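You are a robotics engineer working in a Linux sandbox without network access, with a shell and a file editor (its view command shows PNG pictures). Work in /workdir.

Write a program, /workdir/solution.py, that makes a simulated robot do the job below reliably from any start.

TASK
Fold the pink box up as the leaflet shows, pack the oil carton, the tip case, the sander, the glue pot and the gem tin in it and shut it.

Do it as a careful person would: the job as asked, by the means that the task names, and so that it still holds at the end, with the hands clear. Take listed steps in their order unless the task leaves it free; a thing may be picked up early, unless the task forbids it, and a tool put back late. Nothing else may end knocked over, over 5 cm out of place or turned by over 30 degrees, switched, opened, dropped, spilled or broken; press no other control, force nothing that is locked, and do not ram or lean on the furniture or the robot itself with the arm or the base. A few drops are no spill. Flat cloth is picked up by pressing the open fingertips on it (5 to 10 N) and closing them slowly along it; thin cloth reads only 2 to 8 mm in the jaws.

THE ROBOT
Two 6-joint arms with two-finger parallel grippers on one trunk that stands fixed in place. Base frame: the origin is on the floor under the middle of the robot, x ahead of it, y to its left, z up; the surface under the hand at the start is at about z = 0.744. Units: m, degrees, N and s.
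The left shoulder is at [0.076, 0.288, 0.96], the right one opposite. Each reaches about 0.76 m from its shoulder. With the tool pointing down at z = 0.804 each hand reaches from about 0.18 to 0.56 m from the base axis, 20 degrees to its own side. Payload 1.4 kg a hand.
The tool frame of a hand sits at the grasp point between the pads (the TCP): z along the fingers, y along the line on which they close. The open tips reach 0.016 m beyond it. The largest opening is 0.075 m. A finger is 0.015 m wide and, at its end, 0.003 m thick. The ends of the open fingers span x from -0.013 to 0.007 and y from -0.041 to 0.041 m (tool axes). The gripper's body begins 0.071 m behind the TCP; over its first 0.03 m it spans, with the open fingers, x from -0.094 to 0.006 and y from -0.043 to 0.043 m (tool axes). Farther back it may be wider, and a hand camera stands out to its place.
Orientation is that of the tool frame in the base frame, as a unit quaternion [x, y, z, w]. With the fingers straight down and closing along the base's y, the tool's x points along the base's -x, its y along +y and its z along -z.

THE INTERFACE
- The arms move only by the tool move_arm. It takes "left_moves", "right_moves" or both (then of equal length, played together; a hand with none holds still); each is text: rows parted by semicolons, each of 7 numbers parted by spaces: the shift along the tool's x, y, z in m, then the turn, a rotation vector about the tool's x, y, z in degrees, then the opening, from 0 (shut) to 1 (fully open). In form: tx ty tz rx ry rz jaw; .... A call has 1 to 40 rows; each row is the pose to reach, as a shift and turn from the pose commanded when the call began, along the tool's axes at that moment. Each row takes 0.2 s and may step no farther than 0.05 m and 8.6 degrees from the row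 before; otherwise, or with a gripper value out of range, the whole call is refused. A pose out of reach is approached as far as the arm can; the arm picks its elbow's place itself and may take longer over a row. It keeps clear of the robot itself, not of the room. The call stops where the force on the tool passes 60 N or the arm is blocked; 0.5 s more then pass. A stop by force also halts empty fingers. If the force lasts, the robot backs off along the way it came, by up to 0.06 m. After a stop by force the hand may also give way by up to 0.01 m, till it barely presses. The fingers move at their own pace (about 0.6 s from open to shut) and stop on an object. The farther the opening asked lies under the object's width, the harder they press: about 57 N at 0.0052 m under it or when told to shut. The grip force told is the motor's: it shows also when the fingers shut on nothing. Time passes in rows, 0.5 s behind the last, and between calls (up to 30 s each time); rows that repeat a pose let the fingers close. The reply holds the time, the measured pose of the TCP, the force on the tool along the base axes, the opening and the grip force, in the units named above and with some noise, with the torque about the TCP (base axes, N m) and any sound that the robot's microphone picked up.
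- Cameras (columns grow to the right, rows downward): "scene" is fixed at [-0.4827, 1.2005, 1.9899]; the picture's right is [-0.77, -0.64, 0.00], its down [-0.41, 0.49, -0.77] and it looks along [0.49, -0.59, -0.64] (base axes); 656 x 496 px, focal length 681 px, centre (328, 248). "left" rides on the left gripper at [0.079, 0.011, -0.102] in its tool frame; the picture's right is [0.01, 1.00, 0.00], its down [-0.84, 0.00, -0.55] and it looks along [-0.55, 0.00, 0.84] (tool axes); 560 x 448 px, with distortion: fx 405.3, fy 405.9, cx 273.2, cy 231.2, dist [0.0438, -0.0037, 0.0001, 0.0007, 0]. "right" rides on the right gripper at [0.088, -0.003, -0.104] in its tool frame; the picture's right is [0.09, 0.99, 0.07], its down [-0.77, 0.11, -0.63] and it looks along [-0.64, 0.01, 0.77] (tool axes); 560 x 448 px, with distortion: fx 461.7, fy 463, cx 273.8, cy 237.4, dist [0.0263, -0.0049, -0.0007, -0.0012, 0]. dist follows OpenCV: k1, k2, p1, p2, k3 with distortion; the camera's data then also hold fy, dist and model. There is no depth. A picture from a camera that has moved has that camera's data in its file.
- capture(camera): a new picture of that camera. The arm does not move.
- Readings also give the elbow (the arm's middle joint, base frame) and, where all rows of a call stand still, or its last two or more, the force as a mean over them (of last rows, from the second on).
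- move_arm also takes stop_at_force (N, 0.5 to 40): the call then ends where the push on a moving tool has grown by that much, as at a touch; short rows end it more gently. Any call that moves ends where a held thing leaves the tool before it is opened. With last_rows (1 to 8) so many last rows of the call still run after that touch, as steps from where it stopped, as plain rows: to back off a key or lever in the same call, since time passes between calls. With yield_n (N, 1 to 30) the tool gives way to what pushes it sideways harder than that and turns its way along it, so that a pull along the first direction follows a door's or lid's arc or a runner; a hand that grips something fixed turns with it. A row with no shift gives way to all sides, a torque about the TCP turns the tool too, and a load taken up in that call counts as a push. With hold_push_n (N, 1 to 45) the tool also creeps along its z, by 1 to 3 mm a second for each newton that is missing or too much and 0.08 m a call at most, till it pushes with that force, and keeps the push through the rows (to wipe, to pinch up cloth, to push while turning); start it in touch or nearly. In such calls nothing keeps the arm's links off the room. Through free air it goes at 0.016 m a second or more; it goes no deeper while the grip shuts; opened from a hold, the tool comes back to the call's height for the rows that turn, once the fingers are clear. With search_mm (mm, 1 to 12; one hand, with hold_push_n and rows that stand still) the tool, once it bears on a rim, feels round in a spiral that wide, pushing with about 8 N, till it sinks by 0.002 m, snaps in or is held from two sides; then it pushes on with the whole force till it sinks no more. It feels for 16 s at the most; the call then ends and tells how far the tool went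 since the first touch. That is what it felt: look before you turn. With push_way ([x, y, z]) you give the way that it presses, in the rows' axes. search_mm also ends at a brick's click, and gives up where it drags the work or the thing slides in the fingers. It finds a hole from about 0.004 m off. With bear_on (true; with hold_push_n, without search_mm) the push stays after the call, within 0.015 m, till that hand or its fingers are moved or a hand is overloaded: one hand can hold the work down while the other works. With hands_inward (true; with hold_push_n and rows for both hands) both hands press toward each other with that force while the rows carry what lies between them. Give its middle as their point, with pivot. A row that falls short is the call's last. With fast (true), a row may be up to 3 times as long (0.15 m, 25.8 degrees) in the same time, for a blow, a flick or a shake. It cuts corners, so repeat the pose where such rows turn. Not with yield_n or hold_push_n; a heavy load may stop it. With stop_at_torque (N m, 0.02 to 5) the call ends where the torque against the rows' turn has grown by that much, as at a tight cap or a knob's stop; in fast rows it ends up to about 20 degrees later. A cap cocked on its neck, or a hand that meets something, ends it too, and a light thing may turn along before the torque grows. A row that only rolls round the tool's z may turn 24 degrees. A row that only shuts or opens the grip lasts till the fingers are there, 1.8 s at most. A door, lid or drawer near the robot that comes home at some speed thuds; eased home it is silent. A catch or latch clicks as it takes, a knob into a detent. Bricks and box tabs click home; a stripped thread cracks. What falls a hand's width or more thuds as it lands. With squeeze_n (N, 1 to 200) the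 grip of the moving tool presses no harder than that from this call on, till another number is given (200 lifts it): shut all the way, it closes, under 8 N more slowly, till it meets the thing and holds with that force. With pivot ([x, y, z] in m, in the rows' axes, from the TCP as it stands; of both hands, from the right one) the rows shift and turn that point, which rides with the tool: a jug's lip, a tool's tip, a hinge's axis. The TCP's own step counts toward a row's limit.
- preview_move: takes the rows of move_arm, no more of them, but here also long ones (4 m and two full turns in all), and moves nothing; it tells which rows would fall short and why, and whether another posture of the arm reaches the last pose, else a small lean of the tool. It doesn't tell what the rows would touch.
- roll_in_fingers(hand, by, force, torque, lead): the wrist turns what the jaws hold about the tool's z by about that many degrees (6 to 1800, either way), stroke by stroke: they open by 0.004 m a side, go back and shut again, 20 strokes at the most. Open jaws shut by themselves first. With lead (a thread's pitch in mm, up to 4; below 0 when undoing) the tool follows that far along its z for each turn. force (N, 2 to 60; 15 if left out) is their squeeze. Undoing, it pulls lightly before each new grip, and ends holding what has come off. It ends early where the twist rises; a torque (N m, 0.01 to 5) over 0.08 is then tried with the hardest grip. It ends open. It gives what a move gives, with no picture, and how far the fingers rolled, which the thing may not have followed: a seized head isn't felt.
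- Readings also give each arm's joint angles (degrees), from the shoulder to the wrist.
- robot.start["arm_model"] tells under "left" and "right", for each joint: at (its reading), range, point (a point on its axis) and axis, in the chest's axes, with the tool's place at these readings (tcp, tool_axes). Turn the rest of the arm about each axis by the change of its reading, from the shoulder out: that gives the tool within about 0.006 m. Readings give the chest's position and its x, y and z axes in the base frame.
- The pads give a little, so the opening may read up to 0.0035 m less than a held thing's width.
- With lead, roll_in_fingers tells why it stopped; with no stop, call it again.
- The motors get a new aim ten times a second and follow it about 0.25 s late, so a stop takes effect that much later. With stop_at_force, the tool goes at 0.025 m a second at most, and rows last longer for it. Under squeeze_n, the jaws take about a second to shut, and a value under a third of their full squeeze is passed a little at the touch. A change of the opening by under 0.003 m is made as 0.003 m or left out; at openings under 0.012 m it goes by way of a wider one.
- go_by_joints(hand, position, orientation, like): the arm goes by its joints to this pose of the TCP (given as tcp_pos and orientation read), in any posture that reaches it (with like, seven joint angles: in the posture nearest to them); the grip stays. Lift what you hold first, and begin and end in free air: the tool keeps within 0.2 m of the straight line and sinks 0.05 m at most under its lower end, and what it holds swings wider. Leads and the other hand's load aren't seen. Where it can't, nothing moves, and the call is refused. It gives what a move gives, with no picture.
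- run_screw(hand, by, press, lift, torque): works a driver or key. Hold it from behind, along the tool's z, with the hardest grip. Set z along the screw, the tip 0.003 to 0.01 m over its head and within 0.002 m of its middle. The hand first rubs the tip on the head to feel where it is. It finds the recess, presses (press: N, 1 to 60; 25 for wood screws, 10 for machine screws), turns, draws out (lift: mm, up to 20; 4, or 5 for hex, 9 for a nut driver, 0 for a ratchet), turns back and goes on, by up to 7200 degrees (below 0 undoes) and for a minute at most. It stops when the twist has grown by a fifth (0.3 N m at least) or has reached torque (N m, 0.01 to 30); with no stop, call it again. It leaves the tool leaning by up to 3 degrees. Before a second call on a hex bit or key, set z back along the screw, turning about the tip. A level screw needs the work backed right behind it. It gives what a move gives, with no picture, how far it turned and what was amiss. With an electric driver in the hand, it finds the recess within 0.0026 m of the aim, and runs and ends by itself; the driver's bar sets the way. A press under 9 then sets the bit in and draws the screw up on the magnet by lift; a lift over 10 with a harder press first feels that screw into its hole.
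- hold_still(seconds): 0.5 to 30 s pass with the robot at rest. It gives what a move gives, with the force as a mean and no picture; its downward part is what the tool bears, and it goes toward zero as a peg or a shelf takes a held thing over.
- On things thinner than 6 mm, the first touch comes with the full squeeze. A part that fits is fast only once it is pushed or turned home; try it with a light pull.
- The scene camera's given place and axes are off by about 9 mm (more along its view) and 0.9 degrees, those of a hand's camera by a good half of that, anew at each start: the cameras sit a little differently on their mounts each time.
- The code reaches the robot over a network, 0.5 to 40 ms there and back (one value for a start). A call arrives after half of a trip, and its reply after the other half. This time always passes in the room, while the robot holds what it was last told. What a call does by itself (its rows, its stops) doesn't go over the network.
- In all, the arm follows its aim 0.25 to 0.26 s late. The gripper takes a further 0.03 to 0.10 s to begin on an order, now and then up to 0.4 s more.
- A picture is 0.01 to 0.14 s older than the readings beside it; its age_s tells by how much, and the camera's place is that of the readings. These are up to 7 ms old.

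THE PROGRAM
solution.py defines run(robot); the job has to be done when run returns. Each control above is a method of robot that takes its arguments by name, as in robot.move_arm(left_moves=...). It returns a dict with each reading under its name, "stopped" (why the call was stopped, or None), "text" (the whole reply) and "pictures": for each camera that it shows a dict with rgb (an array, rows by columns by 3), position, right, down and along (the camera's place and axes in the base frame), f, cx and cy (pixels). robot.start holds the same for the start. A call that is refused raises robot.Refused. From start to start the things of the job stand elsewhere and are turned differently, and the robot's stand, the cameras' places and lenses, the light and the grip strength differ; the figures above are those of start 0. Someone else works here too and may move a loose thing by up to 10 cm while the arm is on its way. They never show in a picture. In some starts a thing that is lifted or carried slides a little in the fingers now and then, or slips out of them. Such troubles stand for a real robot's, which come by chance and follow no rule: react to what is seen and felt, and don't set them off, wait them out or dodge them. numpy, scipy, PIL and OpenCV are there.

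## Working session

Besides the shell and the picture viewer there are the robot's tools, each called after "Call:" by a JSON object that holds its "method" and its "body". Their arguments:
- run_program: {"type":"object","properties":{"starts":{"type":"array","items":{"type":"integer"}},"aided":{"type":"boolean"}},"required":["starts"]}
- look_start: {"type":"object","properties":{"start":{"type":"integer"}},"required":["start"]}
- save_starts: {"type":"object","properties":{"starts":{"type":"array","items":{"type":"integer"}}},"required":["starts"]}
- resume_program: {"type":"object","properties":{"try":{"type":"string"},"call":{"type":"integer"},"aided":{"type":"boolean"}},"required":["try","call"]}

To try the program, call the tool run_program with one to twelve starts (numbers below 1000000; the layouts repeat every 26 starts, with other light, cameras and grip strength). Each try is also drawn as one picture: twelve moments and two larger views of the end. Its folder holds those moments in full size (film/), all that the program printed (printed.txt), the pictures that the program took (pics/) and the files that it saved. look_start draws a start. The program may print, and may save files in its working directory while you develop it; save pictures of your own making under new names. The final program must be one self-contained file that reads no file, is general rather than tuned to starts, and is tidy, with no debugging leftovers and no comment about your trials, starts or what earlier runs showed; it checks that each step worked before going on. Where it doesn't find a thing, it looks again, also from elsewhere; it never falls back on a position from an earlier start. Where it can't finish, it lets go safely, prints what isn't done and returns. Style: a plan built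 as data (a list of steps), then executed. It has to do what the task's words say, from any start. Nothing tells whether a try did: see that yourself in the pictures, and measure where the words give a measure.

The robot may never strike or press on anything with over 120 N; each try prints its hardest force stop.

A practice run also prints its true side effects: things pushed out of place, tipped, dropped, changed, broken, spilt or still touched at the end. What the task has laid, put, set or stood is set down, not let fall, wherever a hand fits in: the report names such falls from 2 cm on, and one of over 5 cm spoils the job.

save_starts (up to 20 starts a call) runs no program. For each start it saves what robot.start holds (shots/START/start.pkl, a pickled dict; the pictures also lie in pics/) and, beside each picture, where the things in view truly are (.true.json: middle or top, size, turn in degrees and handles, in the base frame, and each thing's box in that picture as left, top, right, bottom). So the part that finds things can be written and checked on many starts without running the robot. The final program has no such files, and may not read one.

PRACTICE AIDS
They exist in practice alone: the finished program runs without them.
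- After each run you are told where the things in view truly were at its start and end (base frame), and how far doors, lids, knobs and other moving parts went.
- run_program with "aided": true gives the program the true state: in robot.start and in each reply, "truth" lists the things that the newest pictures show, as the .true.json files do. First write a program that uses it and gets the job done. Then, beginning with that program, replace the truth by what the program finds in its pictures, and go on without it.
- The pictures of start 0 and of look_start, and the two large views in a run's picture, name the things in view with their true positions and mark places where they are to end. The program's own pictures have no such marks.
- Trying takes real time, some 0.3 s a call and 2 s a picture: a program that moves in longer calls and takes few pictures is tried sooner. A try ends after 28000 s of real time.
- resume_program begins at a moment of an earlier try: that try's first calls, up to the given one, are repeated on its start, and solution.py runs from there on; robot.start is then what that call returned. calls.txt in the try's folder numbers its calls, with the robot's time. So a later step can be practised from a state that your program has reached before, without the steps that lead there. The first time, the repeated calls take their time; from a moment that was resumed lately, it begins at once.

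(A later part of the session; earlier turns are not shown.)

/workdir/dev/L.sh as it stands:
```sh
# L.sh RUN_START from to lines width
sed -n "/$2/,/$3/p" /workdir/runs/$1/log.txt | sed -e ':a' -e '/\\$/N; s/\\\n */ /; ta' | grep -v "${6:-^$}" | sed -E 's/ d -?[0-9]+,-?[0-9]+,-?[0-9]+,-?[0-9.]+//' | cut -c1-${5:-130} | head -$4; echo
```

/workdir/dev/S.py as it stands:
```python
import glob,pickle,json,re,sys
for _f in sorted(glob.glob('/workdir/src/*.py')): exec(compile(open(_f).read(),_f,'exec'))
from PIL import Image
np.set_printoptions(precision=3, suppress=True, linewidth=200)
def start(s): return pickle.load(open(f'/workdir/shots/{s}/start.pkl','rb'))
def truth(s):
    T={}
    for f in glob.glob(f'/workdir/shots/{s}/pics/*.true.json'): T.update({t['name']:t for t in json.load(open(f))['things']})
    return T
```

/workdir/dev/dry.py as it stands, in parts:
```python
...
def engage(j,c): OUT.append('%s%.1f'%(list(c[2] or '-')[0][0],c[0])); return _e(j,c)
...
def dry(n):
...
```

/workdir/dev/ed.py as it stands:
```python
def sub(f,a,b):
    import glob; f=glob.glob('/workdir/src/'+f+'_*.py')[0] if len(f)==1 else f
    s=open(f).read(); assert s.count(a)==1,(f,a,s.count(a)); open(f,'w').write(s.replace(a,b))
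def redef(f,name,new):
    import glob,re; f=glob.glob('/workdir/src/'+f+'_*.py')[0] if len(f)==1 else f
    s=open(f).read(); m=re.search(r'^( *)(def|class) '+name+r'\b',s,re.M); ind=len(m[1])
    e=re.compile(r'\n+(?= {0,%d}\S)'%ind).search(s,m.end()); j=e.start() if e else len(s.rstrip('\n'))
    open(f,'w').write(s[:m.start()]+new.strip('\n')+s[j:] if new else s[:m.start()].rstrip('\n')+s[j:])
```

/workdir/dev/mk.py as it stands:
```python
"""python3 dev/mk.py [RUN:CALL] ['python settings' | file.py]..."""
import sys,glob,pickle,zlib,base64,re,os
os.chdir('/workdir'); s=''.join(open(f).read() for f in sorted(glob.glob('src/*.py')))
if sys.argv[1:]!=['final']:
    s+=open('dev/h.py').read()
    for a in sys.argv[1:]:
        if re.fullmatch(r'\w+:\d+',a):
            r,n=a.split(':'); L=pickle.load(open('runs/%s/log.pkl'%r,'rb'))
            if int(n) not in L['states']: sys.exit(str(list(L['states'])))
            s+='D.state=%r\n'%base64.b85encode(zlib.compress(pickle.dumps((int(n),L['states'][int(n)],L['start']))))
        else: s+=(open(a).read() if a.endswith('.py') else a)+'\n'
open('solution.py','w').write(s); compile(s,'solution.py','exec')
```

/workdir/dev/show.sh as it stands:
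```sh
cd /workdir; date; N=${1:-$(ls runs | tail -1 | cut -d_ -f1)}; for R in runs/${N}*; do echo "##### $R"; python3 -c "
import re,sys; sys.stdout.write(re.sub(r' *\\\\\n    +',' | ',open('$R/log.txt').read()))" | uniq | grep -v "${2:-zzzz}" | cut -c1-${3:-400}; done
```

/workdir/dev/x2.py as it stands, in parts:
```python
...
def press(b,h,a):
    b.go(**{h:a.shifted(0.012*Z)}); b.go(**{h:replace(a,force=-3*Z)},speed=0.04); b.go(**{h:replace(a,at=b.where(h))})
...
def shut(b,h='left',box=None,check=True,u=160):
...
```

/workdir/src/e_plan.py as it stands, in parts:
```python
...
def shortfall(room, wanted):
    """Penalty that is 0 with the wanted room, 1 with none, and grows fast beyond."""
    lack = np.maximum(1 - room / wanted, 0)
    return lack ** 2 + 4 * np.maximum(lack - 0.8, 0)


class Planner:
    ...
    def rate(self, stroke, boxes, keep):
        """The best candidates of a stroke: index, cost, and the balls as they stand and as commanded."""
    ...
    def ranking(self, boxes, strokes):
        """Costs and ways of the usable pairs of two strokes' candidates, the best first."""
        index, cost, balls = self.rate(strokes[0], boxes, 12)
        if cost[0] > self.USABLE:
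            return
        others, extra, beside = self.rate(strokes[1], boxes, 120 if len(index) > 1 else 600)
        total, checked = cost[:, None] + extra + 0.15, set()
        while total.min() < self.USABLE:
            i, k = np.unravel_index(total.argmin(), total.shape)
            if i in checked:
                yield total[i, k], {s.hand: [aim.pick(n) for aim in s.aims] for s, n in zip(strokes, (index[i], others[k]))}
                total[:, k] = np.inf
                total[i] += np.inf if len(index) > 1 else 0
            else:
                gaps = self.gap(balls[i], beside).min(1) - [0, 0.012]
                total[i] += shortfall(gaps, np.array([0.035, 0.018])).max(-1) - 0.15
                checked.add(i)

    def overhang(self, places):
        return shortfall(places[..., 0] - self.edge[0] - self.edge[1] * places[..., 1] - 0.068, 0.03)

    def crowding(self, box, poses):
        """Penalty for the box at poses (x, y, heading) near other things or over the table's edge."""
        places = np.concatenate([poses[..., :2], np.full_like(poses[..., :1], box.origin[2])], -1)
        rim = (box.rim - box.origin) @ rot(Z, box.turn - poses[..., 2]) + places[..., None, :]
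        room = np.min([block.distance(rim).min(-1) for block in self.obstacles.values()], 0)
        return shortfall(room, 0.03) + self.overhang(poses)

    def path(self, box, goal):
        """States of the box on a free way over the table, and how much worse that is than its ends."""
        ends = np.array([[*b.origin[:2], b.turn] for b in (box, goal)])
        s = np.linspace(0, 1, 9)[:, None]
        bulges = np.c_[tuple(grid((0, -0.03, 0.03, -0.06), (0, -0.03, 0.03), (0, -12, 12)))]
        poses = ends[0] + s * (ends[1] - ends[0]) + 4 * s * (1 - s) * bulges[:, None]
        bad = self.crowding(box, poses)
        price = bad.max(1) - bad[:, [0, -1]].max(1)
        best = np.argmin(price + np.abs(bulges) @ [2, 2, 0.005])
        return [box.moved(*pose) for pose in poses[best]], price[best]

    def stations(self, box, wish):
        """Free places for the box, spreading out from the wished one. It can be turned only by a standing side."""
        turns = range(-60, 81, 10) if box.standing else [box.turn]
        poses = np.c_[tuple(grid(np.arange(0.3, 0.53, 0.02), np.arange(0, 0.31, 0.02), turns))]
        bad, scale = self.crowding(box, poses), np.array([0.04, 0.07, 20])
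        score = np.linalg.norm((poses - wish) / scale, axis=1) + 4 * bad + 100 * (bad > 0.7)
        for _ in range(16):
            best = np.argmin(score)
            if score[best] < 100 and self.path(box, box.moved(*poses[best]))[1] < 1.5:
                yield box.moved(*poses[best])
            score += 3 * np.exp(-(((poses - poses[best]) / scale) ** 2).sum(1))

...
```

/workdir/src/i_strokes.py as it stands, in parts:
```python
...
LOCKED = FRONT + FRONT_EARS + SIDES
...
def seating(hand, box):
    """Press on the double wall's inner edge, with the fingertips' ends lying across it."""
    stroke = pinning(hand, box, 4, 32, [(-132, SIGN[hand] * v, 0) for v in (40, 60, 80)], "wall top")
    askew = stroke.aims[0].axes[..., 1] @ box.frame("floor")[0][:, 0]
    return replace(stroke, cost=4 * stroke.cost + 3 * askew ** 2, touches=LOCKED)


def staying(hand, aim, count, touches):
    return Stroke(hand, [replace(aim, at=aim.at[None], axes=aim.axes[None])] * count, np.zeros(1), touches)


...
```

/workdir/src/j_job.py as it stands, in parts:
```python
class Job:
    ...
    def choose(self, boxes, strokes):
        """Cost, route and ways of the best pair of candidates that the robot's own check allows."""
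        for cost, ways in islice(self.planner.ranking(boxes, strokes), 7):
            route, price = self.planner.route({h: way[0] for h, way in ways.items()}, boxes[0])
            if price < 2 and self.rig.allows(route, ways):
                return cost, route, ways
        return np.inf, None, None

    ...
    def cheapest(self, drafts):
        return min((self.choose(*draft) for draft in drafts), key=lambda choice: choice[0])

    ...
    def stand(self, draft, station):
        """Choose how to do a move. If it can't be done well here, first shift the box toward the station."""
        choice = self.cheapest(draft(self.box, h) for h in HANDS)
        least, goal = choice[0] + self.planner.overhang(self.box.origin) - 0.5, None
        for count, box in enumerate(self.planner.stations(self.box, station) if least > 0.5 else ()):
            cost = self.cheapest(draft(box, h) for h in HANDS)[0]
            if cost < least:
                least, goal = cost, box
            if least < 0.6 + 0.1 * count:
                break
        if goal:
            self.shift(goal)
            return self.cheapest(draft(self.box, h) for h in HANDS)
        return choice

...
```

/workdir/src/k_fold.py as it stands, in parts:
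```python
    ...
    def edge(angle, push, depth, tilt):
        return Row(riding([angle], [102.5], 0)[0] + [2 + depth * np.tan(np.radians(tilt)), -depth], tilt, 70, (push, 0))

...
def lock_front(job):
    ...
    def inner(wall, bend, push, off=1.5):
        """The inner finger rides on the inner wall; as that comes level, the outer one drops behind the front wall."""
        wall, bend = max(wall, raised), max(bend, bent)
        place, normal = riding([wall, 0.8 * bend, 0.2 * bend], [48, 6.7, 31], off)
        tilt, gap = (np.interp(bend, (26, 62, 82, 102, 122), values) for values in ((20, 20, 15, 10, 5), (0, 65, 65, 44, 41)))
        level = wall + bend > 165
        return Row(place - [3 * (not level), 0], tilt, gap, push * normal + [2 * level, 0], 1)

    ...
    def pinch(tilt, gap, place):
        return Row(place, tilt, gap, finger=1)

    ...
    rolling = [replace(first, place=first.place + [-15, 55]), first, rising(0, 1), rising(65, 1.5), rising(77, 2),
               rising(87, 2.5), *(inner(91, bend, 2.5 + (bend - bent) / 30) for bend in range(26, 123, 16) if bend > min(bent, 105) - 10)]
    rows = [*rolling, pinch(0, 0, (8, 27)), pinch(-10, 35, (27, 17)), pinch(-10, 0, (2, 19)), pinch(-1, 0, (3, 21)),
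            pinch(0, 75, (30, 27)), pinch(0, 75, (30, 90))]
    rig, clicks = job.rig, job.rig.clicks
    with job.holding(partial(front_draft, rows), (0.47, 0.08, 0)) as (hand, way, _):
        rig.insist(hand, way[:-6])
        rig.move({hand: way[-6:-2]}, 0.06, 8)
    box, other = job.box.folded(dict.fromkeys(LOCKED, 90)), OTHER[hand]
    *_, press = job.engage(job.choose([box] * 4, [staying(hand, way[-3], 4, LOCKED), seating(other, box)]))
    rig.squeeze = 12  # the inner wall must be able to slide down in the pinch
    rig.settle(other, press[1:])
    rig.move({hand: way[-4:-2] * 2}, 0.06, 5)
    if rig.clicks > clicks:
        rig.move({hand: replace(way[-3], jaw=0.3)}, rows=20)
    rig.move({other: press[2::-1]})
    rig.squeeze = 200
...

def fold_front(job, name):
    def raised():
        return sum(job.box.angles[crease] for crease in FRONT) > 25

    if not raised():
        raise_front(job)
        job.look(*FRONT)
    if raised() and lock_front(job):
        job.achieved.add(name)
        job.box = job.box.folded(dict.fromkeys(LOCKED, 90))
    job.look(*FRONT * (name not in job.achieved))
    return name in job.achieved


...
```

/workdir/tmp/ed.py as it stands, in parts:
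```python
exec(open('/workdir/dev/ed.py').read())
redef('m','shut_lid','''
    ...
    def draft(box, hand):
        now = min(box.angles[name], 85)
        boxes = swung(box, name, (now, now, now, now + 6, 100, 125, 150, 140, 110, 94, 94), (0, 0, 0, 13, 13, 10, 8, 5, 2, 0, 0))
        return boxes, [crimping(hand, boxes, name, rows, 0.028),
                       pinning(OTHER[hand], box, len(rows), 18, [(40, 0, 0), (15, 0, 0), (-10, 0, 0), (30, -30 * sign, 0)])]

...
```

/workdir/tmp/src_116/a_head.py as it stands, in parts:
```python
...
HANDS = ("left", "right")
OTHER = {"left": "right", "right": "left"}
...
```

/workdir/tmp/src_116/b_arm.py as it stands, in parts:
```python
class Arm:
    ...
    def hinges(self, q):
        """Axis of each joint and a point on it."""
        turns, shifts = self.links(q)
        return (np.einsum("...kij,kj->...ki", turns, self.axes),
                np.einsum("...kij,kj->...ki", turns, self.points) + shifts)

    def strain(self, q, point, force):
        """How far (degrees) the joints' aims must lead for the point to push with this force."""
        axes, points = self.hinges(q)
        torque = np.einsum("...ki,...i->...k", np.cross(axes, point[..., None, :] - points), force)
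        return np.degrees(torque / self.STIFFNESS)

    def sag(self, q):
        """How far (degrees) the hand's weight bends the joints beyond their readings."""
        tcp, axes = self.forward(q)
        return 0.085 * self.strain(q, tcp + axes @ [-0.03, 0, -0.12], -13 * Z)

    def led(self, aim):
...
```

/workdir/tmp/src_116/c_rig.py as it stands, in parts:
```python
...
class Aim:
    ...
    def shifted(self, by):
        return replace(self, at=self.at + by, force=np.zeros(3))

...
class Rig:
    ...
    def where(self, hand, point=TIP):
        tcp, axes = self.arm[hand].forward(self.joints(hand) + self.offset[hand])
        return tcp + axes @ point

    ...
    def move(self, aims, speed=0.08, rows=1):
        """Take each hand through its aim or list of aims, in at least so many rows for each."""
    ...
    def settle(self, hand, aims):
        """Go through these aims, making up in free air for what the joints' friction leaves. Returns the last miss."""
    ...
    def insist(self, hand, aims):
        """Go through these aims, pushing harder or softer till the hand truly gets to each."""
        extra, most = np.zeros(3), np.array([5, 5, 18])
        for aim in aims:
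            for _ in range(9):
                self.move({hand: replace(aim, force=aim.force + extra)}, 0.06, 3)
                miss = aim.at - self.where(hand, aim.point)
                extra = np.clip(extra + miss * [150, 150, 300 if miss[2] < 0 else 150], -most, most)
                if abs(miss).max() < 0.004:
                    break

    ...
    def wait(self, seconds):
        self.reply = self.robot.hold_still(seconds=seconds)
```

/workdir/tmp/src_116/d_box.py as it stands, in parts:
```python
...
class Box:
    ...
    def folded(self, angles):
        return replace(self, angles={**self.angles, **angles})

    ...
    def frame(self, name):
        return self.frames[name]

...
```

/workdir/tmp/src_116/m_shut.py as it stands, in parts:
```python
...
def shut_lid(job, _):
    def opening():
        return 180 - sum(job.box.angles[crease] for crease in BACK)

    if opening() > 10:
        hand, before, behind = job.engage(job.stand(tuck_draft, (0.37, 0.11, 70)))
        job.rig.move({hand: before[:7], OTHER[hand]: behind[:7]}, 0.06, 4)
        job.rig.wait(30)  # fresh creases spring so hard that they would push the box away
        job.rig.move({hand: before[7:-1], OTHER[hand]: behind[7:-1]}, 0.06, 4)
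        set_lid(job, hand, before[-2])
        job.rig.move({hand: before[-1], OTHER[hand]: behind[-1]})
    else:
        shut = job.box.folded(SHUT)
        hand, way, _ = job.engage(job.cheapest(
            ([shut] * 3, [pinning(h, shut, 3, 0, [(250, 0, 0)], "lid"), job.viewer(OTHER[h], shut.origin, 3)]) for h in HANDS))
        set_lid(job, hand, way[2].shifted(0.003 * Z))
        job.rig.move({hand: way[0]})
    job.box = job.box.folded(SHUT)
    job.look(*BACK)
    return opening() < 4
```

```bash
cd /workdir && python3 - <<'E'
exec(open('dev/ed.py').read())
redef('b','strain','''
    def strain(self, q, point, force):
        """How far (degrees) the joints' aims must lead for the point to push with this force.

        The lead is limited, since the robot takes a very long one for a blocked arm."""
        axes, points = self.hinges(q)
        levers = np.cross(axes, point[..., None, :] - points)
        turns = np.einsum("...ki,...i->...k", levers, force) / self.STIFFNESS
        lead = np.linalg.norm(np.einsum("...ki,...k->...i", levers, turns), axis=-1, keepdims=True)
        return np.degrees(turns / np.maximum(lead / 0.205, 1))
''')
sub('k','((20, 20, 15, 10, 5), (0, 65, 65, 44, 41))','((20, 20, 15, 14, 14), (0, 65, 65, 45, 42))')
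sub('c','np.array([5, 5, 18])','np.array([5, 5, 15])')
s=open('src/k_fold.py').read(); a=s.index('    box, other = job.box.folded(dict.fromkeys(LOCKED'); b=s.index('def fold_front')
open('src/k_fold.py','w').write(s[:a]+'''    if rig.clicks == clicks:
        seat_front(job, hand, way[-4:-2])
    rig.move({hand: way[-2:]}, rows=3)
    return rig.clicks > clicks


def seat_front(job, hand, pinch):
    """One hand rocks the double wall in a light pinch while the other presses on its top, harder until it clicks."""
    rig, clicks, other = job.rig, job.rig.clicks, OTHER[hand]
    box = job.box.folded(dict.fromkeys(LOCKED, 90))
    *_, press = job.engage(job.choose([box] * 4, [staying(hand, pinch[-1], 4, LOCKED), seating(other, box)]))
    rig.squeeze = 12
    rig.settle(other, press[1:3])
    for share in (0.55, 0.8, 1, 1):
        rig.move({other: replace(rig.aim[other], force=share * press[-1].force)}, rows=3)
        rig.move({hand: pinch}, 0.06, 5)
        if rig.clicks > clicks:
            rig.move({hand: replace(pinch[-1], jaw=0.3)}, rows=20)
            break
    rig.move({other: press[2::-1]})
    rig.squeeze = 200


'''+s[b:])
E
python3 dev/dry.py 8 12 13 16 18 22 24 1 | sed -E 's/ [lr]0\.[0-9]\]/]/g; s/ [lr]0\.[0-9]/./g'; bash dev/L.sh 118_start36 '== lid' '== end' 30 110; bash dev/L.sh 118_start44 '== oil' '== lid' 22 150
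```

```text
12 |LSARS.... |RFE.. |RBE.. |LFE.. |LBE.. |FW.. |BW [42,16,-20] r1.7. |LW [42,8,0]. [42,10,20]. |RW [42,8,-10]. [42,10,-20]. |F. |L [42,10,70]. n122 cpu49 t757
8 |LSARS.. [38,26,0].. |RFE [42,22,10].. |RBE.. |LFE.. |LBE.. |FW. r1.4 |BW [36,30,-20] r1.3. |LW [46,22,30]. [38,20,20]. |RW -inf FAIL |F [44,22,40] l1.4 |L [38,20,70]. n188 cpu64 t933
13 |LSARS. [44,20,78] l1.0 -inf FAIL |RFE -inf FAIL |RBE -inf FAIL |LFE.. |LBE.. |FW [40,22,70]. [46,12,80]. |BW [38,18,-10] r2.6. |LW [40,12,0]. [40,14,20]. |RW [40,12,0]. [40,14,-20]. |F. |L [40,12,70]. n166 cpu49 t745
16 |LSARS.... |RFE [40,18,10].. |RBE.. |LFE. [46,18,-10]. |LBE.. |FW. r1.2 |BW r2.6. |LW [44,20,20]. [38,18,20]. |RW [38,18,0]. [38,20,-10]. |F. |L [38,18,80]. n152 cpu59 t912
18 |LSARS.... |RFE [42,12,10].. |RBE.. |LFE.. |LBE.. |FW.. |BW [44,28,-40] r1.7. |LW [44,10,10]. [38,10,20]. |RW [38,10,0]. [38,12,-20]. |F. |L [38,10,70]. n130 cpu53 t770
22 |LSARS.... |RFE [42,20,10].. |RBE.. |LFE.. |LBE.. |FW.. |BW [40,22,40] l2.8. |LW [48,22,30]. [40,20,20]. |RW [40,18,0]. [40,22,-40]. |F [46,22,40] l1.0 |L [40,18,80]. n168 cpu65 t873
24 |LSARS.. [40,6,0].. |RFE.. |RBE.. |LFE.. |LBE.. |FW. [46,8,-10]. |BW [42,22,-40] r1.4. |LW [42,8,0]. [42,10,20]. |RW [42,8,-10]. [42,10,-20]. |F. |L [42,10,70]. n130 cpu51 t873
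1 |LSARS.... |RFE [36,16,10].. |RBE.. |LFE [42,14,0].. |LBE.. |FW.. |BW [40,16,-40] r1.4. |LW [44,12,20]. [36,16,20]. |RW [38,14,-10].. |F. |L [38,12,70]. n126 cpu54 t810
== lid #730 t1163 cpu115
 > tuck_draft #730
  shift to 360,120 70
  look v250 0.88 (359,120,70) LBE=93/94 LW=97/93 RW=94/93 FL=57/56
  .stand right -,-,-,0.6,-,0.9,0.1,0.3,-,0.2,0.1,-,0.6 rej0 4s
  look v253 0.71 (352,81,75) BW=51/? LID=45/44 RW=91/93 FL=71/70
 > tuck_draft #760
  .stand right -,0.0 rej0 0s
  look v256 0.66 (344,61,77) LBE=89/90 LID=50/50 FL=61/61
 > tuck_draft #786
  .stand right -,0.0 rej0 0s
  look v259 0.52 (337,40,80) LID=54/51 LW=101/92 FL=89/58
 > tuck_draft #812
  .stand right -,0.0 rej0 0s
  look v262 0.51 (320,-1,85) BW=20/? LID=74/51 FL=89/70
 > tuck_draft #838
  .stand right -,0.0 rej0 0s
  look v265 0.71 (301,-12,97) LBE=83/89 BW=86/87 LID=93/91 FL=88/89
== end #854 t1832 cpu126

== oil carton #536 t872 cpu87
  sight v187 gem -8,0,0 oil -10,1,0 tip -10,1,-0 san -9,1,-0
  sight v190 gem -8,-0,0 oil -10,1,0 tip -10,1,-0 san -9,1,-0
  sight v193 gem -6,-1,0 san -4,-3,1 oil -8,2,0 tip -9,1,0
  sight v196 gem -9,5,0 glu -9,5,0 tip -12,10,0 san -9,6,-0
 > stow #556
  .stand right 4.9,0.1 rej0 1s
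  glance v199 0.79 (371,118,-21) RBE=90/92 LID=44/? RW=95/94
  sight v200 glu -9,4,0 tip -10,4,0 san -9,4,1
    settle 0,0,0 e -1,-0,-1  gap 35.7  gap 35.7  settle 0,0,0 e -3,-2,-0  sight v203 glu -5,4,0 IN -21,-65
 > stow #577
  .stand right 1.7,0.1 rej0 2s
  glance v206 0.69 (371,118,-20) LBE=95/? BW=44/41 LID=40/42
  sight v207 gem -9,5,0 san -10,6,1
    settle 2,-0,0 e 1,0,-2  gap 32.5  gap 32.5  settle 0,0,0 e -3,-1,1  sight v210 gem -5,4,0 IN -20,-25
 > stow #599
  .stand right 5.3,0.2 rej0 1s
  glance v213 0.79 (370,119,-20) LW=96/94
  sight v214 oil -7,5,0 san -8,4,0
    settle 1,0,0 e 0,0,-1  gap 23.1  gap 23.1  settle 0,0,0 e -3,-0,1  sight v217 san -5,4,1 IN -20,41
 > stow #621
  .stand right -,0.5 rej0 1s
```

```bash
cd /workdir && python3 - <<'E'
exec(open('dev/ed.py').read())
sub('e','''    def crowding(self, box, poses):
        """Penalty for the box at poses (x, y, heading) near other things or over the table's edge."""''','''    def crowding(self, box, poses):
        """Penalty for the box at poses (x, y, heading) near other things."""''')
sub('e','shortfall(room, 0.03) + self.overhang(poses)','shortfall(room, 0.03)')
sub('e','''    def overhang(self, places):
        return shortfall(places[..., 0] - self.edge[0] - self.edge[1] * places[..., 1] - 0.068, 0.03)''','''    def overhang(self, places, least=0.064):
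        """Penalty for the box's middle near the table's edge."""
        return shortfall(places[..., 0] - self.edge[0] - self.edge[1] * places[..., 1] - least, 0.03)''')
sub('e','        bad = self.crowding(box, poses)\n','        bad = self.crowding(box, poses) + self.overhang(poses, 0.025)\n')
sub('e','bad, scale = self.crowding(box, poses), ','bad, scale = self.crowding(box, poses) + self.overhang(poses), ')
sub('e','        for _ in range(16):\n','        for _ in range(60):\n')
E
python3 dev/dry.py 8 13 | sed -E 's/ [lr]0\.[0-9]\]/]/g; s/ [lr]0\.[0-9]/./g'; python3 dev/mk.py 118_start36:1 | tail -c 60
```

```text
13 |LSARS. [44,20,78] l1.0 [38,16,0] r5.2. |RFE [42,12,0].. |RBE.. |LFE.. |LBE.. |FW.. |BW [40,28,-40] r1.7. |LW [40,12,0]. [38,12,20]. |RW [40,12,0]. [38,14,-20]. |F. |L [38,12,70]. n152 cpu54 t866
8 |LSARS.. [38,26,0].. |RFE [42,22,10].. |RBE.. |LFE.. |LBE.. |FW. r1.4 |BW [36,30,-20] r1.3. |LW [46,22,30]. [38,20,20]. |RW [38,20,10]. [38,22,-10]. |F [38,22,40] l1.4 |L [38,20,70]. n174 cpu68 t1012[0, 42, 61, 79, 99, 120, 136, 152, 169, 186, 203, 219, 233, 249, 265, 281, 303, 320, 368, 389, 405, 421, 432, 448, 462, 478, 491, 507, 520, 536, 552, 613, 635, 649, 669, 690, 710, 730, 744, 760, 786, 812, 838, 854]
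```

```bash
cd /workdir && python3 - <<'E'
exec(open('dev/ed.py').read())
sub('e','self.rate(strokes[1], boxes, 120 if len(index) > 1 else 600)','self.rate(strokes[1], boxes, 500)')
sub('j','''            return self.cheapest(draft(self.box, h) for h in HANDS)
''','''            return self.cheapest(draft(self.box, h) for h in HANDS * 2)
''')
E
python3 dev/dry.py 8 13 | sed -E 's/ [lr]0\.[0-9]\]/]/g; s/ [lr]0\.[0-9]/./g'; python3 dev/mk.py 118_start36:744 'D.verbose=("tuck_draft",); D.snap=("scene",); D.tries=1; D.patch="j.planner.edge=(.23,-.04)"'
```

```text
13 |LSARS. [44,20,78] l1.0 [38,16,0].. |RFE [42,12,0].. |RBE.. |LFE.. |LBE.. |FW.. |BW [40,28,-40] r1.7. |LW [40,12,0]. [38,12,20]. |RW [40,12,0]. [38,14,-20]. |F. |L [38,12,70]. n170 cpu82 t871
8 |LSARS.. [38,26,0].. |RFE [42,22,10].. |RBE.. |LFE.. |LBE.. |FW. r1.4 |BW [36,30,-20] r1.3. |LW [46,22,30]. [38,20,20]. |RW [38,20,10]. [38,22,-10]. |F [38,22,40] l1.0 |L [38,20,70]. n190 cpu101 t1014
```

Call:
{"method": "resume_program", "body": {"try": "118_start36", "call": 744, "aided": true}}

```text
start 36: the program ran to its end; ended at 1338 s after 84 calls; force stops 0; side effects: none; picture: runs/121_start36/film.png
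truly, at the start (base frame, m): pink box middle [0.38, 0.153, 0.738], turned -79.0 degrees; oil carton middle [0.572, -0.078, 0.754], turned 77.0 degrees; pink box inside top [0.381, 0.153, 0.739], turned -79.0 degrees; tip case middle [0.512, -0.09, 0.753], turned 87.0 degrees; sander middle [0.446, -0.109, 0.754], turned -120.0 degrees; glue pot middle [0.375, -0.122, 0.754], turned -83.0 degrees; gem tin middle [0.345, -0.063, 0.755], turned 113.0 degrees; pink box front wall middle [0.281, 0.133, 0.738], turned to -0.0 degrees (shut 90.0, open 0.0); pink box wall top middle [0.254, 0.128, 0.738], turned to -0.0 degrees (shut 90.0, open 0.0); pink box inner wall middle [0.228, 0.122, 0.738], turned to -0.0 degrees (shut 90.0, open 0.0); pink box right front ear middle [0.303, 0.014, 0.738], turned to -0.0 degrees (shut 90.0, open 0.0); pink box right side middle [0.403, 0.034, 0.738], turned to 0.0 degrees (shut 90.0, open 0.0); pink box left front ear middle [0.256, 0.251, 0.738], turned to -0.0 degrees (shut 90.0, open 0.0); pink box left side middle [0.356, 0.271, 0.738], turned to 0.0 degrees (shut 90.0, open 0.0); pink box back wall middle [0.479, 0.172, 0.738], turned to -0.0 degrees (shut 90.0, open 0.0); pink box right back ear middle [0.502, 0.054, 0.738], turned to 0.0 degrees (shut 90.0, open 0.0)
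truly, at the end (base frame, m): pink box middle [0.338, 0.065, 0.738], turned -18.0 degrees; oil carton middle [0.291, 0.051, 0.748], turned -18.0 degrees; pink box inside top [0.338, 0.066, 0.739], turned -18.0 degrees; tip case middle [0.39, 0.078, 0.747], turned -18.0 degrees; sander middle [0.314, 0.105, 0.748], turned -18.0 degrees; glue pot middle [0.395, 0.023, 0.747], turned 159.0 degrees; gem tin middle [0.355, 0.036, 0.748], turned 175.0 degrees; pink box lid flap middle [0.358, 0.128, 0.922], turned to 66.4 degrees (shut 90.0, open 0.0); pink box left lid wing middle [0.274, 0.166, 0.846], turned to 92.6 degrees (shut 90.0, open 0.0); pink box lid middle [0.367, 0.156, 0.846], turned to 47.3 degrees (shut 90.0, open 0.0); pink box wall top middle [0.315, -0.005, 0.786], turned to 88.5 degrees (shut 90.0, open 0.0); pink box right lid wing middle [0.448, 0.111, 0.846], turned to 92.7 degrees (shut 90.0, open 0.0); pink box inner wall middle [0.316, -0.002, 0.762], turned to 90.6 degrees (shut 90.0, open 0.0); pink box front wall middle [0.314, -0.008, 0.762], turned to 89.4 degrees (shut 90.0, open 0.0); pink box left back ear middle [0.293, 0.156, 0.762], turned to 89.3 degrees (shut 90.0, open 0.0); pink box left side middle [0.245, 0.094, 0.762], turned to 89.4 degrees (shut 90.0, open 0.0)
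truly, parts that move: pink box front wall turns from 90 (shut) to 0 (open) degrees: -0 at the start, -0 to 91.5 on the way, 89.4 at the end; pink box wall top turns from 90 (shut) to 0 (open) degrees: -0 at the start, -0 to 98.6 on the way, 88.5 at the end; pink box inner wall turns from 90 (shut) to 0 (open) degrees: -0 at the start, -0 to 121 on the way, 90.6 at the end; pink box right front ear turns from 90 (shut) to 0 (open) degrees: -0 at the start, -23.1 to 172 on the way, 89.6 at the end; pink box right side turns from 90 (shut) to 0 (open) degrees: 0 at the start, 0 to 144.4 on the way, 89.3 at the end; pink box left front ear turns from 90 (shut) to 0 (open) degrees: -0 at the start, -20.8 to 172 on the way, 89.6 at the end; pink box left side turns from 90 (shut) to 0 (open) degrees: 0 at the start, 0 to 143.6 on the way, 89.4 at the end; pink box back wall turns from 90 (shut) to 0 (open) degrees: -0 at the start, -0.9 to 90.9 on the way, 51.4 at the end
```

```bash
cd /workdir && bash dev/show.sh | sed -E 's/ g[0-9.]+//g' | head -26; python3 dev/V.py '121*' 5 0.42 2:22
```

```text
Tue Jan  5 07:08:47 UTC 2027
##### runs/121_start36
== lid #744 t1186 cpu1
 > tuck_draft #744
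  .stand right -,0.6 rej0 1s
    748 r -121,-0,75 e-0,0,1 l 172,0,59 e-2,2,0 RFE=90 FW=89 WT=89 IW=90 BW=35 LID=34 LW=93 RW=93 FL=56
    750 r -92,0,25 e-1,0,-1 l 143,-0,54 e-0,1,-0 LBE=94
    752 r -80,0,25 e-1,-1,-1 l 131,0,54 e-1,-0,-1 RBE=92
    754 r -80,0,25 e0,-0,-0 l 91,-0,68 e-3,1,0 BW=66 LID=47
    756 r -80,0,25 e0,-0,-1 l 71,0,69 e-4,1,-2 BW=81 LID=56
    758 r -80,0,25 e0,-0,-1 l 56,0,63 e-2,2,-3 LS=89 BW=91 LID=69
    760 r -80,0,22 e-5,-2,-2 l -1,-0,67 e28,-8,-7 LBE=100 RBE=100 LID=79 FL=64
    763 r -116,-0,60 e-1,-0,0 l 0,0,72 e3,-1,-1 LBE=94 RBE=92 LID=72 FL=61
    765 r -65,0,143 e-1,-0,-1 l 0,0,72 e3,-1,-1 
    767 r -53,-0,113 e-1,0,-0 l 0,0,72 e3,-1,-1 
    769 r -63,-0,91 e-1,1,-3 l 0,0,72 e3,-1,-1 
    771 r -63,-0,91 e-1,1,-2 l 92,-0,70 e-0,1,-1 LBE=90 BW=85
    773 r -63,-0,91 e-1,1,-2 l 94,0,36 e-0,1,-2 
    775 r -52,-0,87 e-2,0,1 l 84,-0,36 e0,-0,1 
    777 r -43,-0,84 e4,-1,3 l 84,-0,36 e-1,0,1 RBE=89 FL=81
    779 r -36,-0,82 e-0,-2,4 l 84,-0,36 e-0,0,1 FL=84
    781 r -41,-0,60 e6,-2,3 l 84,-0,36 e-1,0,1 LID=82 FL=107
    783 r -46,0,61 e9,-3,6 l 84,-0,36 e-0,-0,1 LID=79 FL=92
    785 r -57,0,61 e9,-3,6 l 84,-0,36 e0,-0,2 
    787 r -58,0,46 e12,-3,18 l 94,0,36 e0,-0,-1 FL=89
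    789 r -58,0,46 e12,-3,18 
```

View /workdir/tmp/a.png

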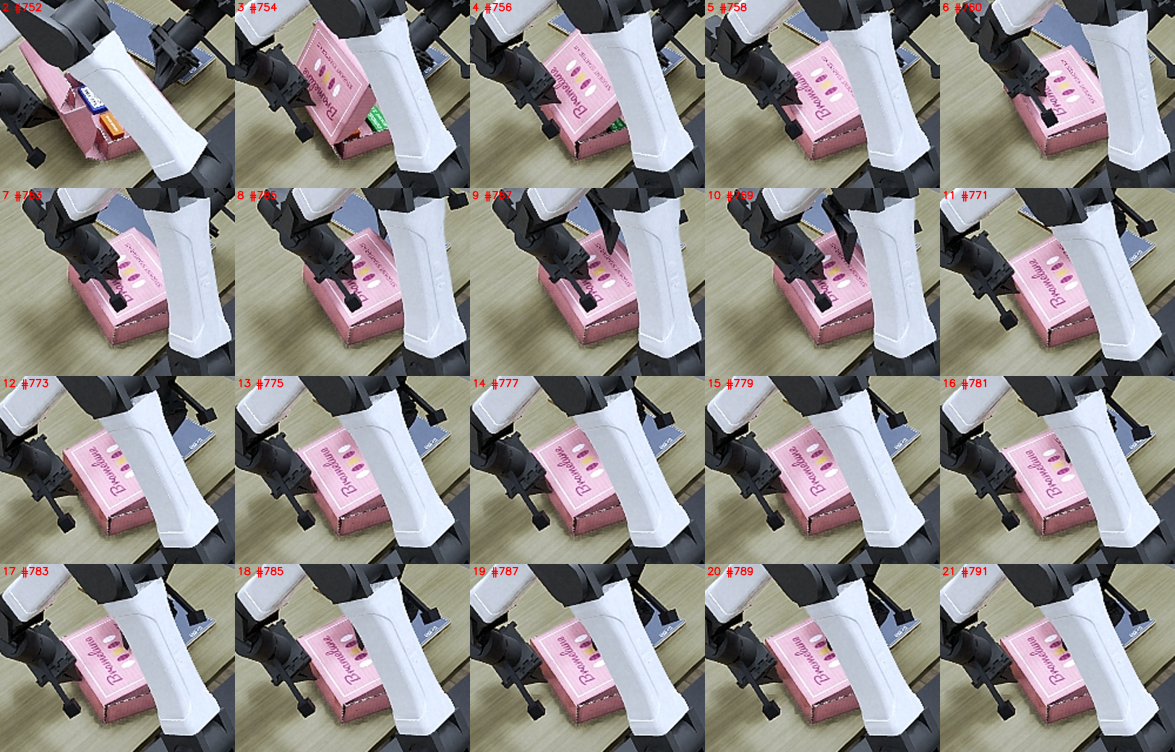

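```bash
cd /workdir && python3 - <<'E'
exec(open('dev/ed.py').read())
redef('m','set_lid','''
def bear_down(rig, hand, aims, least, most):
    """Go to these aims; the hand presses harder and harder until it has come down to its own. Returns the push."""
    for push in range(max(least, 0), most + 1):
        rig.move({**aims, hand: replace(aims[hand], force=aims[hand].force - push * Z)}, 0.04, 3)
        if rig.where(hand)[2] < aims[hand].at[2] + 0.0005:
            break
    return push


def set_lid(job, hand, flush):
    """Ease the lid down and hold it there while its creases set. The flap's friction then keeps it shut."""
    bear_down(job.rig, hand, {hand: flush.shifted(0)}, 1, 11)
    for _ in range(2):
        job.rig.wait(30)
    job.rig.move({hand: flush.shifted(0.01 * Z)}, rows=8)


def tuck_lid(job):
    hand, before, behind = job.engage(job.stand(tuck_draft, (0.37, 0.11, 70)))
    rig, other, push = job.rig, OTHER[hand], 0
    rig.move({hand: before[:7], other: behind[:7]}, 0.06, 4)
    rig.wait(30)  # fresh creases spring so hard that they would push the box away
    along = job.box.folded({"back wall": 90, "lid": 76}).frame("lid")[0][:, 0]
    stuck = along * np.clip((rig.where(other) - behind[6].at) @ along, -0.04, 0)  # a finger that doesn't slide would drag the box
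    behind[6:11] = [replace(aim, at=aim.at + stuck) for aim in behind[6:11]]
    rig.move({hand: before[6:-5], other: behind[6:-5]}, 0.06, 4)
    for front, back in zip(before[-5:-2], behind[-5:-2]):
        push = bear_down(rig, hand, {hand: front, other: back}, push - 1, 4)
    rig.move({other: behind[-2]})
    set_lid(job, hand, before[-2])
    rig.move({hand: before[-1], other: behind[-1]})
''')
s=open('src/m_shut.py').read(); a=s.rindex('        hand, before, behind = job.engage'); b=s.index('    else:\n        shut =')
open('src/m_shut.py','w').write(s[:a]+'        tuck_lid(job)\n'+s[b:])
E
python3 dev/mk.py 118_start36:744 'D.verbose=("tuck_draft",); D.snap=("scene",); D.tries=1; D.patch="j.planner.edge=(.23,-.04)"'
```

```text
(no output)
```

Call:
{"method": "resume_program", "body": {"try": "118_start36", "call": 744, "aided": true}}

```text
start 36: the program ran to its end; ended at 1327 s after 66 calls; force stops 0; side effects: none; picture: runs/122_start36/film.png
truly, at the start (base frame, m): pink box middle [0.38, 0.153, 0.738], turned -79.0 degrees; oil carton middle [0.572, -0.078, 0.754], turned 77.0 degrees; pink box inside top [0.381, 0.153, 0.739], turned -79.0 degrees; tip case middle [0.512, -0.09, 0.753], turned 87.0 degrees; sander middle [0.446, -0.109, 0.754], turned -120.0 degrees; glue pot middle [0.375, -0.122, 0.754], turned -83.0 degrees; gem tin middle [0.345, -0.063, 0.755], turned 113.0 degrees; pink box front wall middle [0.281, 0.133, 0.738], turned to -0.0 degrees (shut 90.0, open 0.0); pink box wall top middle [0.254, 0.128, 0.738], turned to -0.0 degrees (shut 90.0, open 0.0); pink box inner wall middle [0.228, 0.122, 0.738], turned to -0.0 degrees (shut 90.0, open 0.0); pink box right front ear middle [0.303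, 0.014, 0.738], turned to -0.0 degrees (shut 90.0, open 0.0); pink box right side middle [0.403, 0.034, 0.738], turned to 0.0 degrees (shut 90.0, open 0.0); pink box left front ear middle [0.256, 0.251, 0.738], turned to -0.0 degrees (shut 90.0, open 0.0); pink box left side middle [0.356, 0.271, 0.738], turned to 0.0 degrees (shut 90.0, open 0.0); pink box back wall middle [0.479, 0.172, 0.738], turned to -0.0 degrees (shut 90.0, open 0.0); pink box right back ear middle [0.502, 0.054, 0.738], turned to 0.0 degrees (shut 90.0, open 0.0)
truly, at the end (base frame, m): pink box middle [0.354, 0.102, 0.738], turned -20.0 degrees; pink box wall top middle [0.33, 0.033, 0.786], turned to 88.4 degrees (shut 90.0, open 0.0); pink box lid middle [0.357, 0.109, 0.787], turned to 92.0 degrees (shut 90.0, open 0.0); pink box lid flap middle [0.333, 0.041, 0.768], turned to 87.6 degrees (shut 90.0, open 0.0); pink box left back ear middle [0.313, 0.195, 0.762], turned to 89.4 degrees (shut 90.0, open 0.0); pink box inner wall middle [0.331, 0.037, 0.762], turned to 90.7 degrees (shut 90.0, open 0.0); pink box front wall middle [0.329, 0.03, 0.762], turned to 89.4 degrees (shut 90.0, open 0.0); pink box left front ear middle [0.266, 0.056, 0.762], turned to 89.6 degrees (shut 90.0, open 0.0); pink box left lid wing middle [0.27, 0.136, 0.768], turned to 92.8 degrees (shut 90.0, open 0.0); pink box back wall middle [0.38, 0.175, 0.762], turned to 87.3 degrees (shut 90.0, open 0.0); pink box left side middle [0.263, 0.135, 0.762], turned to 89.4 degrees (shut 90.0, open 0.0); pink box right lid wing middle [0.442, 0.075, 0.768], turned to 92.9 degrees (shut 90.0, open 0.0); pink box right side middle [0.446, 0.07, 0.762], turned to 89.3 degrees (shut 90.0, open 0.0); kit goods board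 middle [0.462, -0.097, 0.741], turned -88.0 degrees
truly, parts that move: pink box front wall turns from 90 (shut) to 0 (open) degrees: -0 at the start, -0 to 89.4 on the way, 89.4 at the end; pink box wall top turns from 90 (shut) to 0 (open) degrees: -0 at the start, -0 to 88.9 on the way, 88.4 at the end; pink box inner wall turns from 90 (shut) to 0 (open) degrees: -0 at the start, -0 to 90.7 on the way, 90.7 at the end; pink box right front ear turns from 90 (shut) to 0 (open) degrees: -0 at the start, -0 to -0 on the way, -0 at the end; pink box right side turns from 90 (shut) to 0 (open) degrees: 0 at the start, 0 to 89.3 on the way, 89.3 at the end; pink box left front ear turns from 90 (shut) to 0 (open) degrees: -0 at the start, -0 to 89.6 on the way, 89.6 at the end; pink box left side turns from 90 (shut) to 0 (open) degrees: 0 at the start, 0 to 89.4 on the way, 89.4 at the end; pink box back wall turns from 90 (shut) to 0 (open) degrees: -0 at the start, -0 to 90.8 on the way, 87.3 at the end
```

```bash
cd /workdir && bash dev/show.sh | sed -E 's/ g[0-9.]+//g' | tail -n +12
```

```text
    760 r -80,0,22 e-6,-1,-4 l -1,-0,67 e18,-7,-6 LBE=98 LID=80 FL=64
    763 r -80,0,22 e-3,-0,-3 l 13,0,64 e1,-2,-2 
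    765 r -116,-0,60 e-0,-0,0 l 14,0,68 e-1,-1,1 LBE=94 LID=73 FL=59
    767 r -65,0,143 e-0,-0,-1 l 14,0,68 e-1,-1,1 LS=89
    769 r -53,-0,113 e-1,-0,-1 l 14,0,68 e-1,-1,1 
    771 r -63,-0,91 e-0,2,-3 l 14,0,68 e-1,-1,1 
    773 r -63,-0,91 e-1,1,-3 l 92,-0,70 e-1,1,-1 LBE=91 BW=86
    775 r -63,-0,91 e-1,1,-3 l 94,0,36 e-1,1,-0 
    777 r -52,-0,87 e-1,0,2 l 84,-0,36 e2,-1,0 
    779 r -43,-0,84 e2,-2,3 l 84,-0,36 e-0,0,1 RBE=89 FL=76
    781 r -36,-0,82 e6,-2,1 l 84,-0,36 e-3,1,1 FL=108
    783 r -41,-0,60 e5,-2,2 l 84,-0,36 e-3,1,1 LID=83
    785 r -41,-0,60 e5,-2,1 l 84,-0,36 e-3,1,1 
    787 r -41,-0,60 e5,-2,-0 l 84,-0,36 e-3,1,1 
    789 r -46,0,61 e8,-2,2 l 84,-0,36 e-2,1,1 FL=92
    791 r -46,0,61 e6,-2,-2 l 84,-0,36 e-2,1,1 
    793 r -57,0,61 e-1,-1,-3 l 84,-0,36 e-1,-0,1 LID=85
    795 l 94,0,36 e-0,1,-1 
    797 r -58,0,46 e-0,-1,1 LID=91 FL=89
    799 r -58,0,46 e-1,-2,-2 
    803 r -58,0,56 e-0,-1,-1 
    805 r -66,-0,105 e1,-0,1 l 122,0,75 e-1,1,0 
  look v31 0.81 (355,108,71) d 1,6,0,0.7 LS=90/89 RS=90/89 LFE=90/90 RFE=90/? LBE=100/89 RBE=91/? FW=90/89 WT=90/88 IW=90/91 BW=88/87 LID=92/92 LW=97/93 RW=94/93 FL=88/88
== end #810 t1326 cpu3
```

```bash
cd /workdir
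python3 dev/mk.py '' && python3 -c "import solution" && sed -i 's/j\.front/0/' tmp/g5.py && python3 dev/dry.py 0 | cut -c1-400
```

```text
0 |LSARS r0.0 l0.0 l0.0 r0.0 |RFE [42,8,10 l0.0] r0.0 r0.0 |RBE r0.2 r0.2 |LFE l0.0 l0.1 |LBE l0.0 l0.0 |FW r0.2 r0.2 |BW [38,20,-20 l0.0] r1.6 r0.1 |LW [38,8,0 r0.2] l0.6 [36,10,20 r0.1] l0.2 |RW [38,8,-10 r0.1] r0.2 [36,10,-20 r0.2] r0.4 |F r0.5 |L [36,10,70 r0.4] r0.2 n144 cpu81 t756
```

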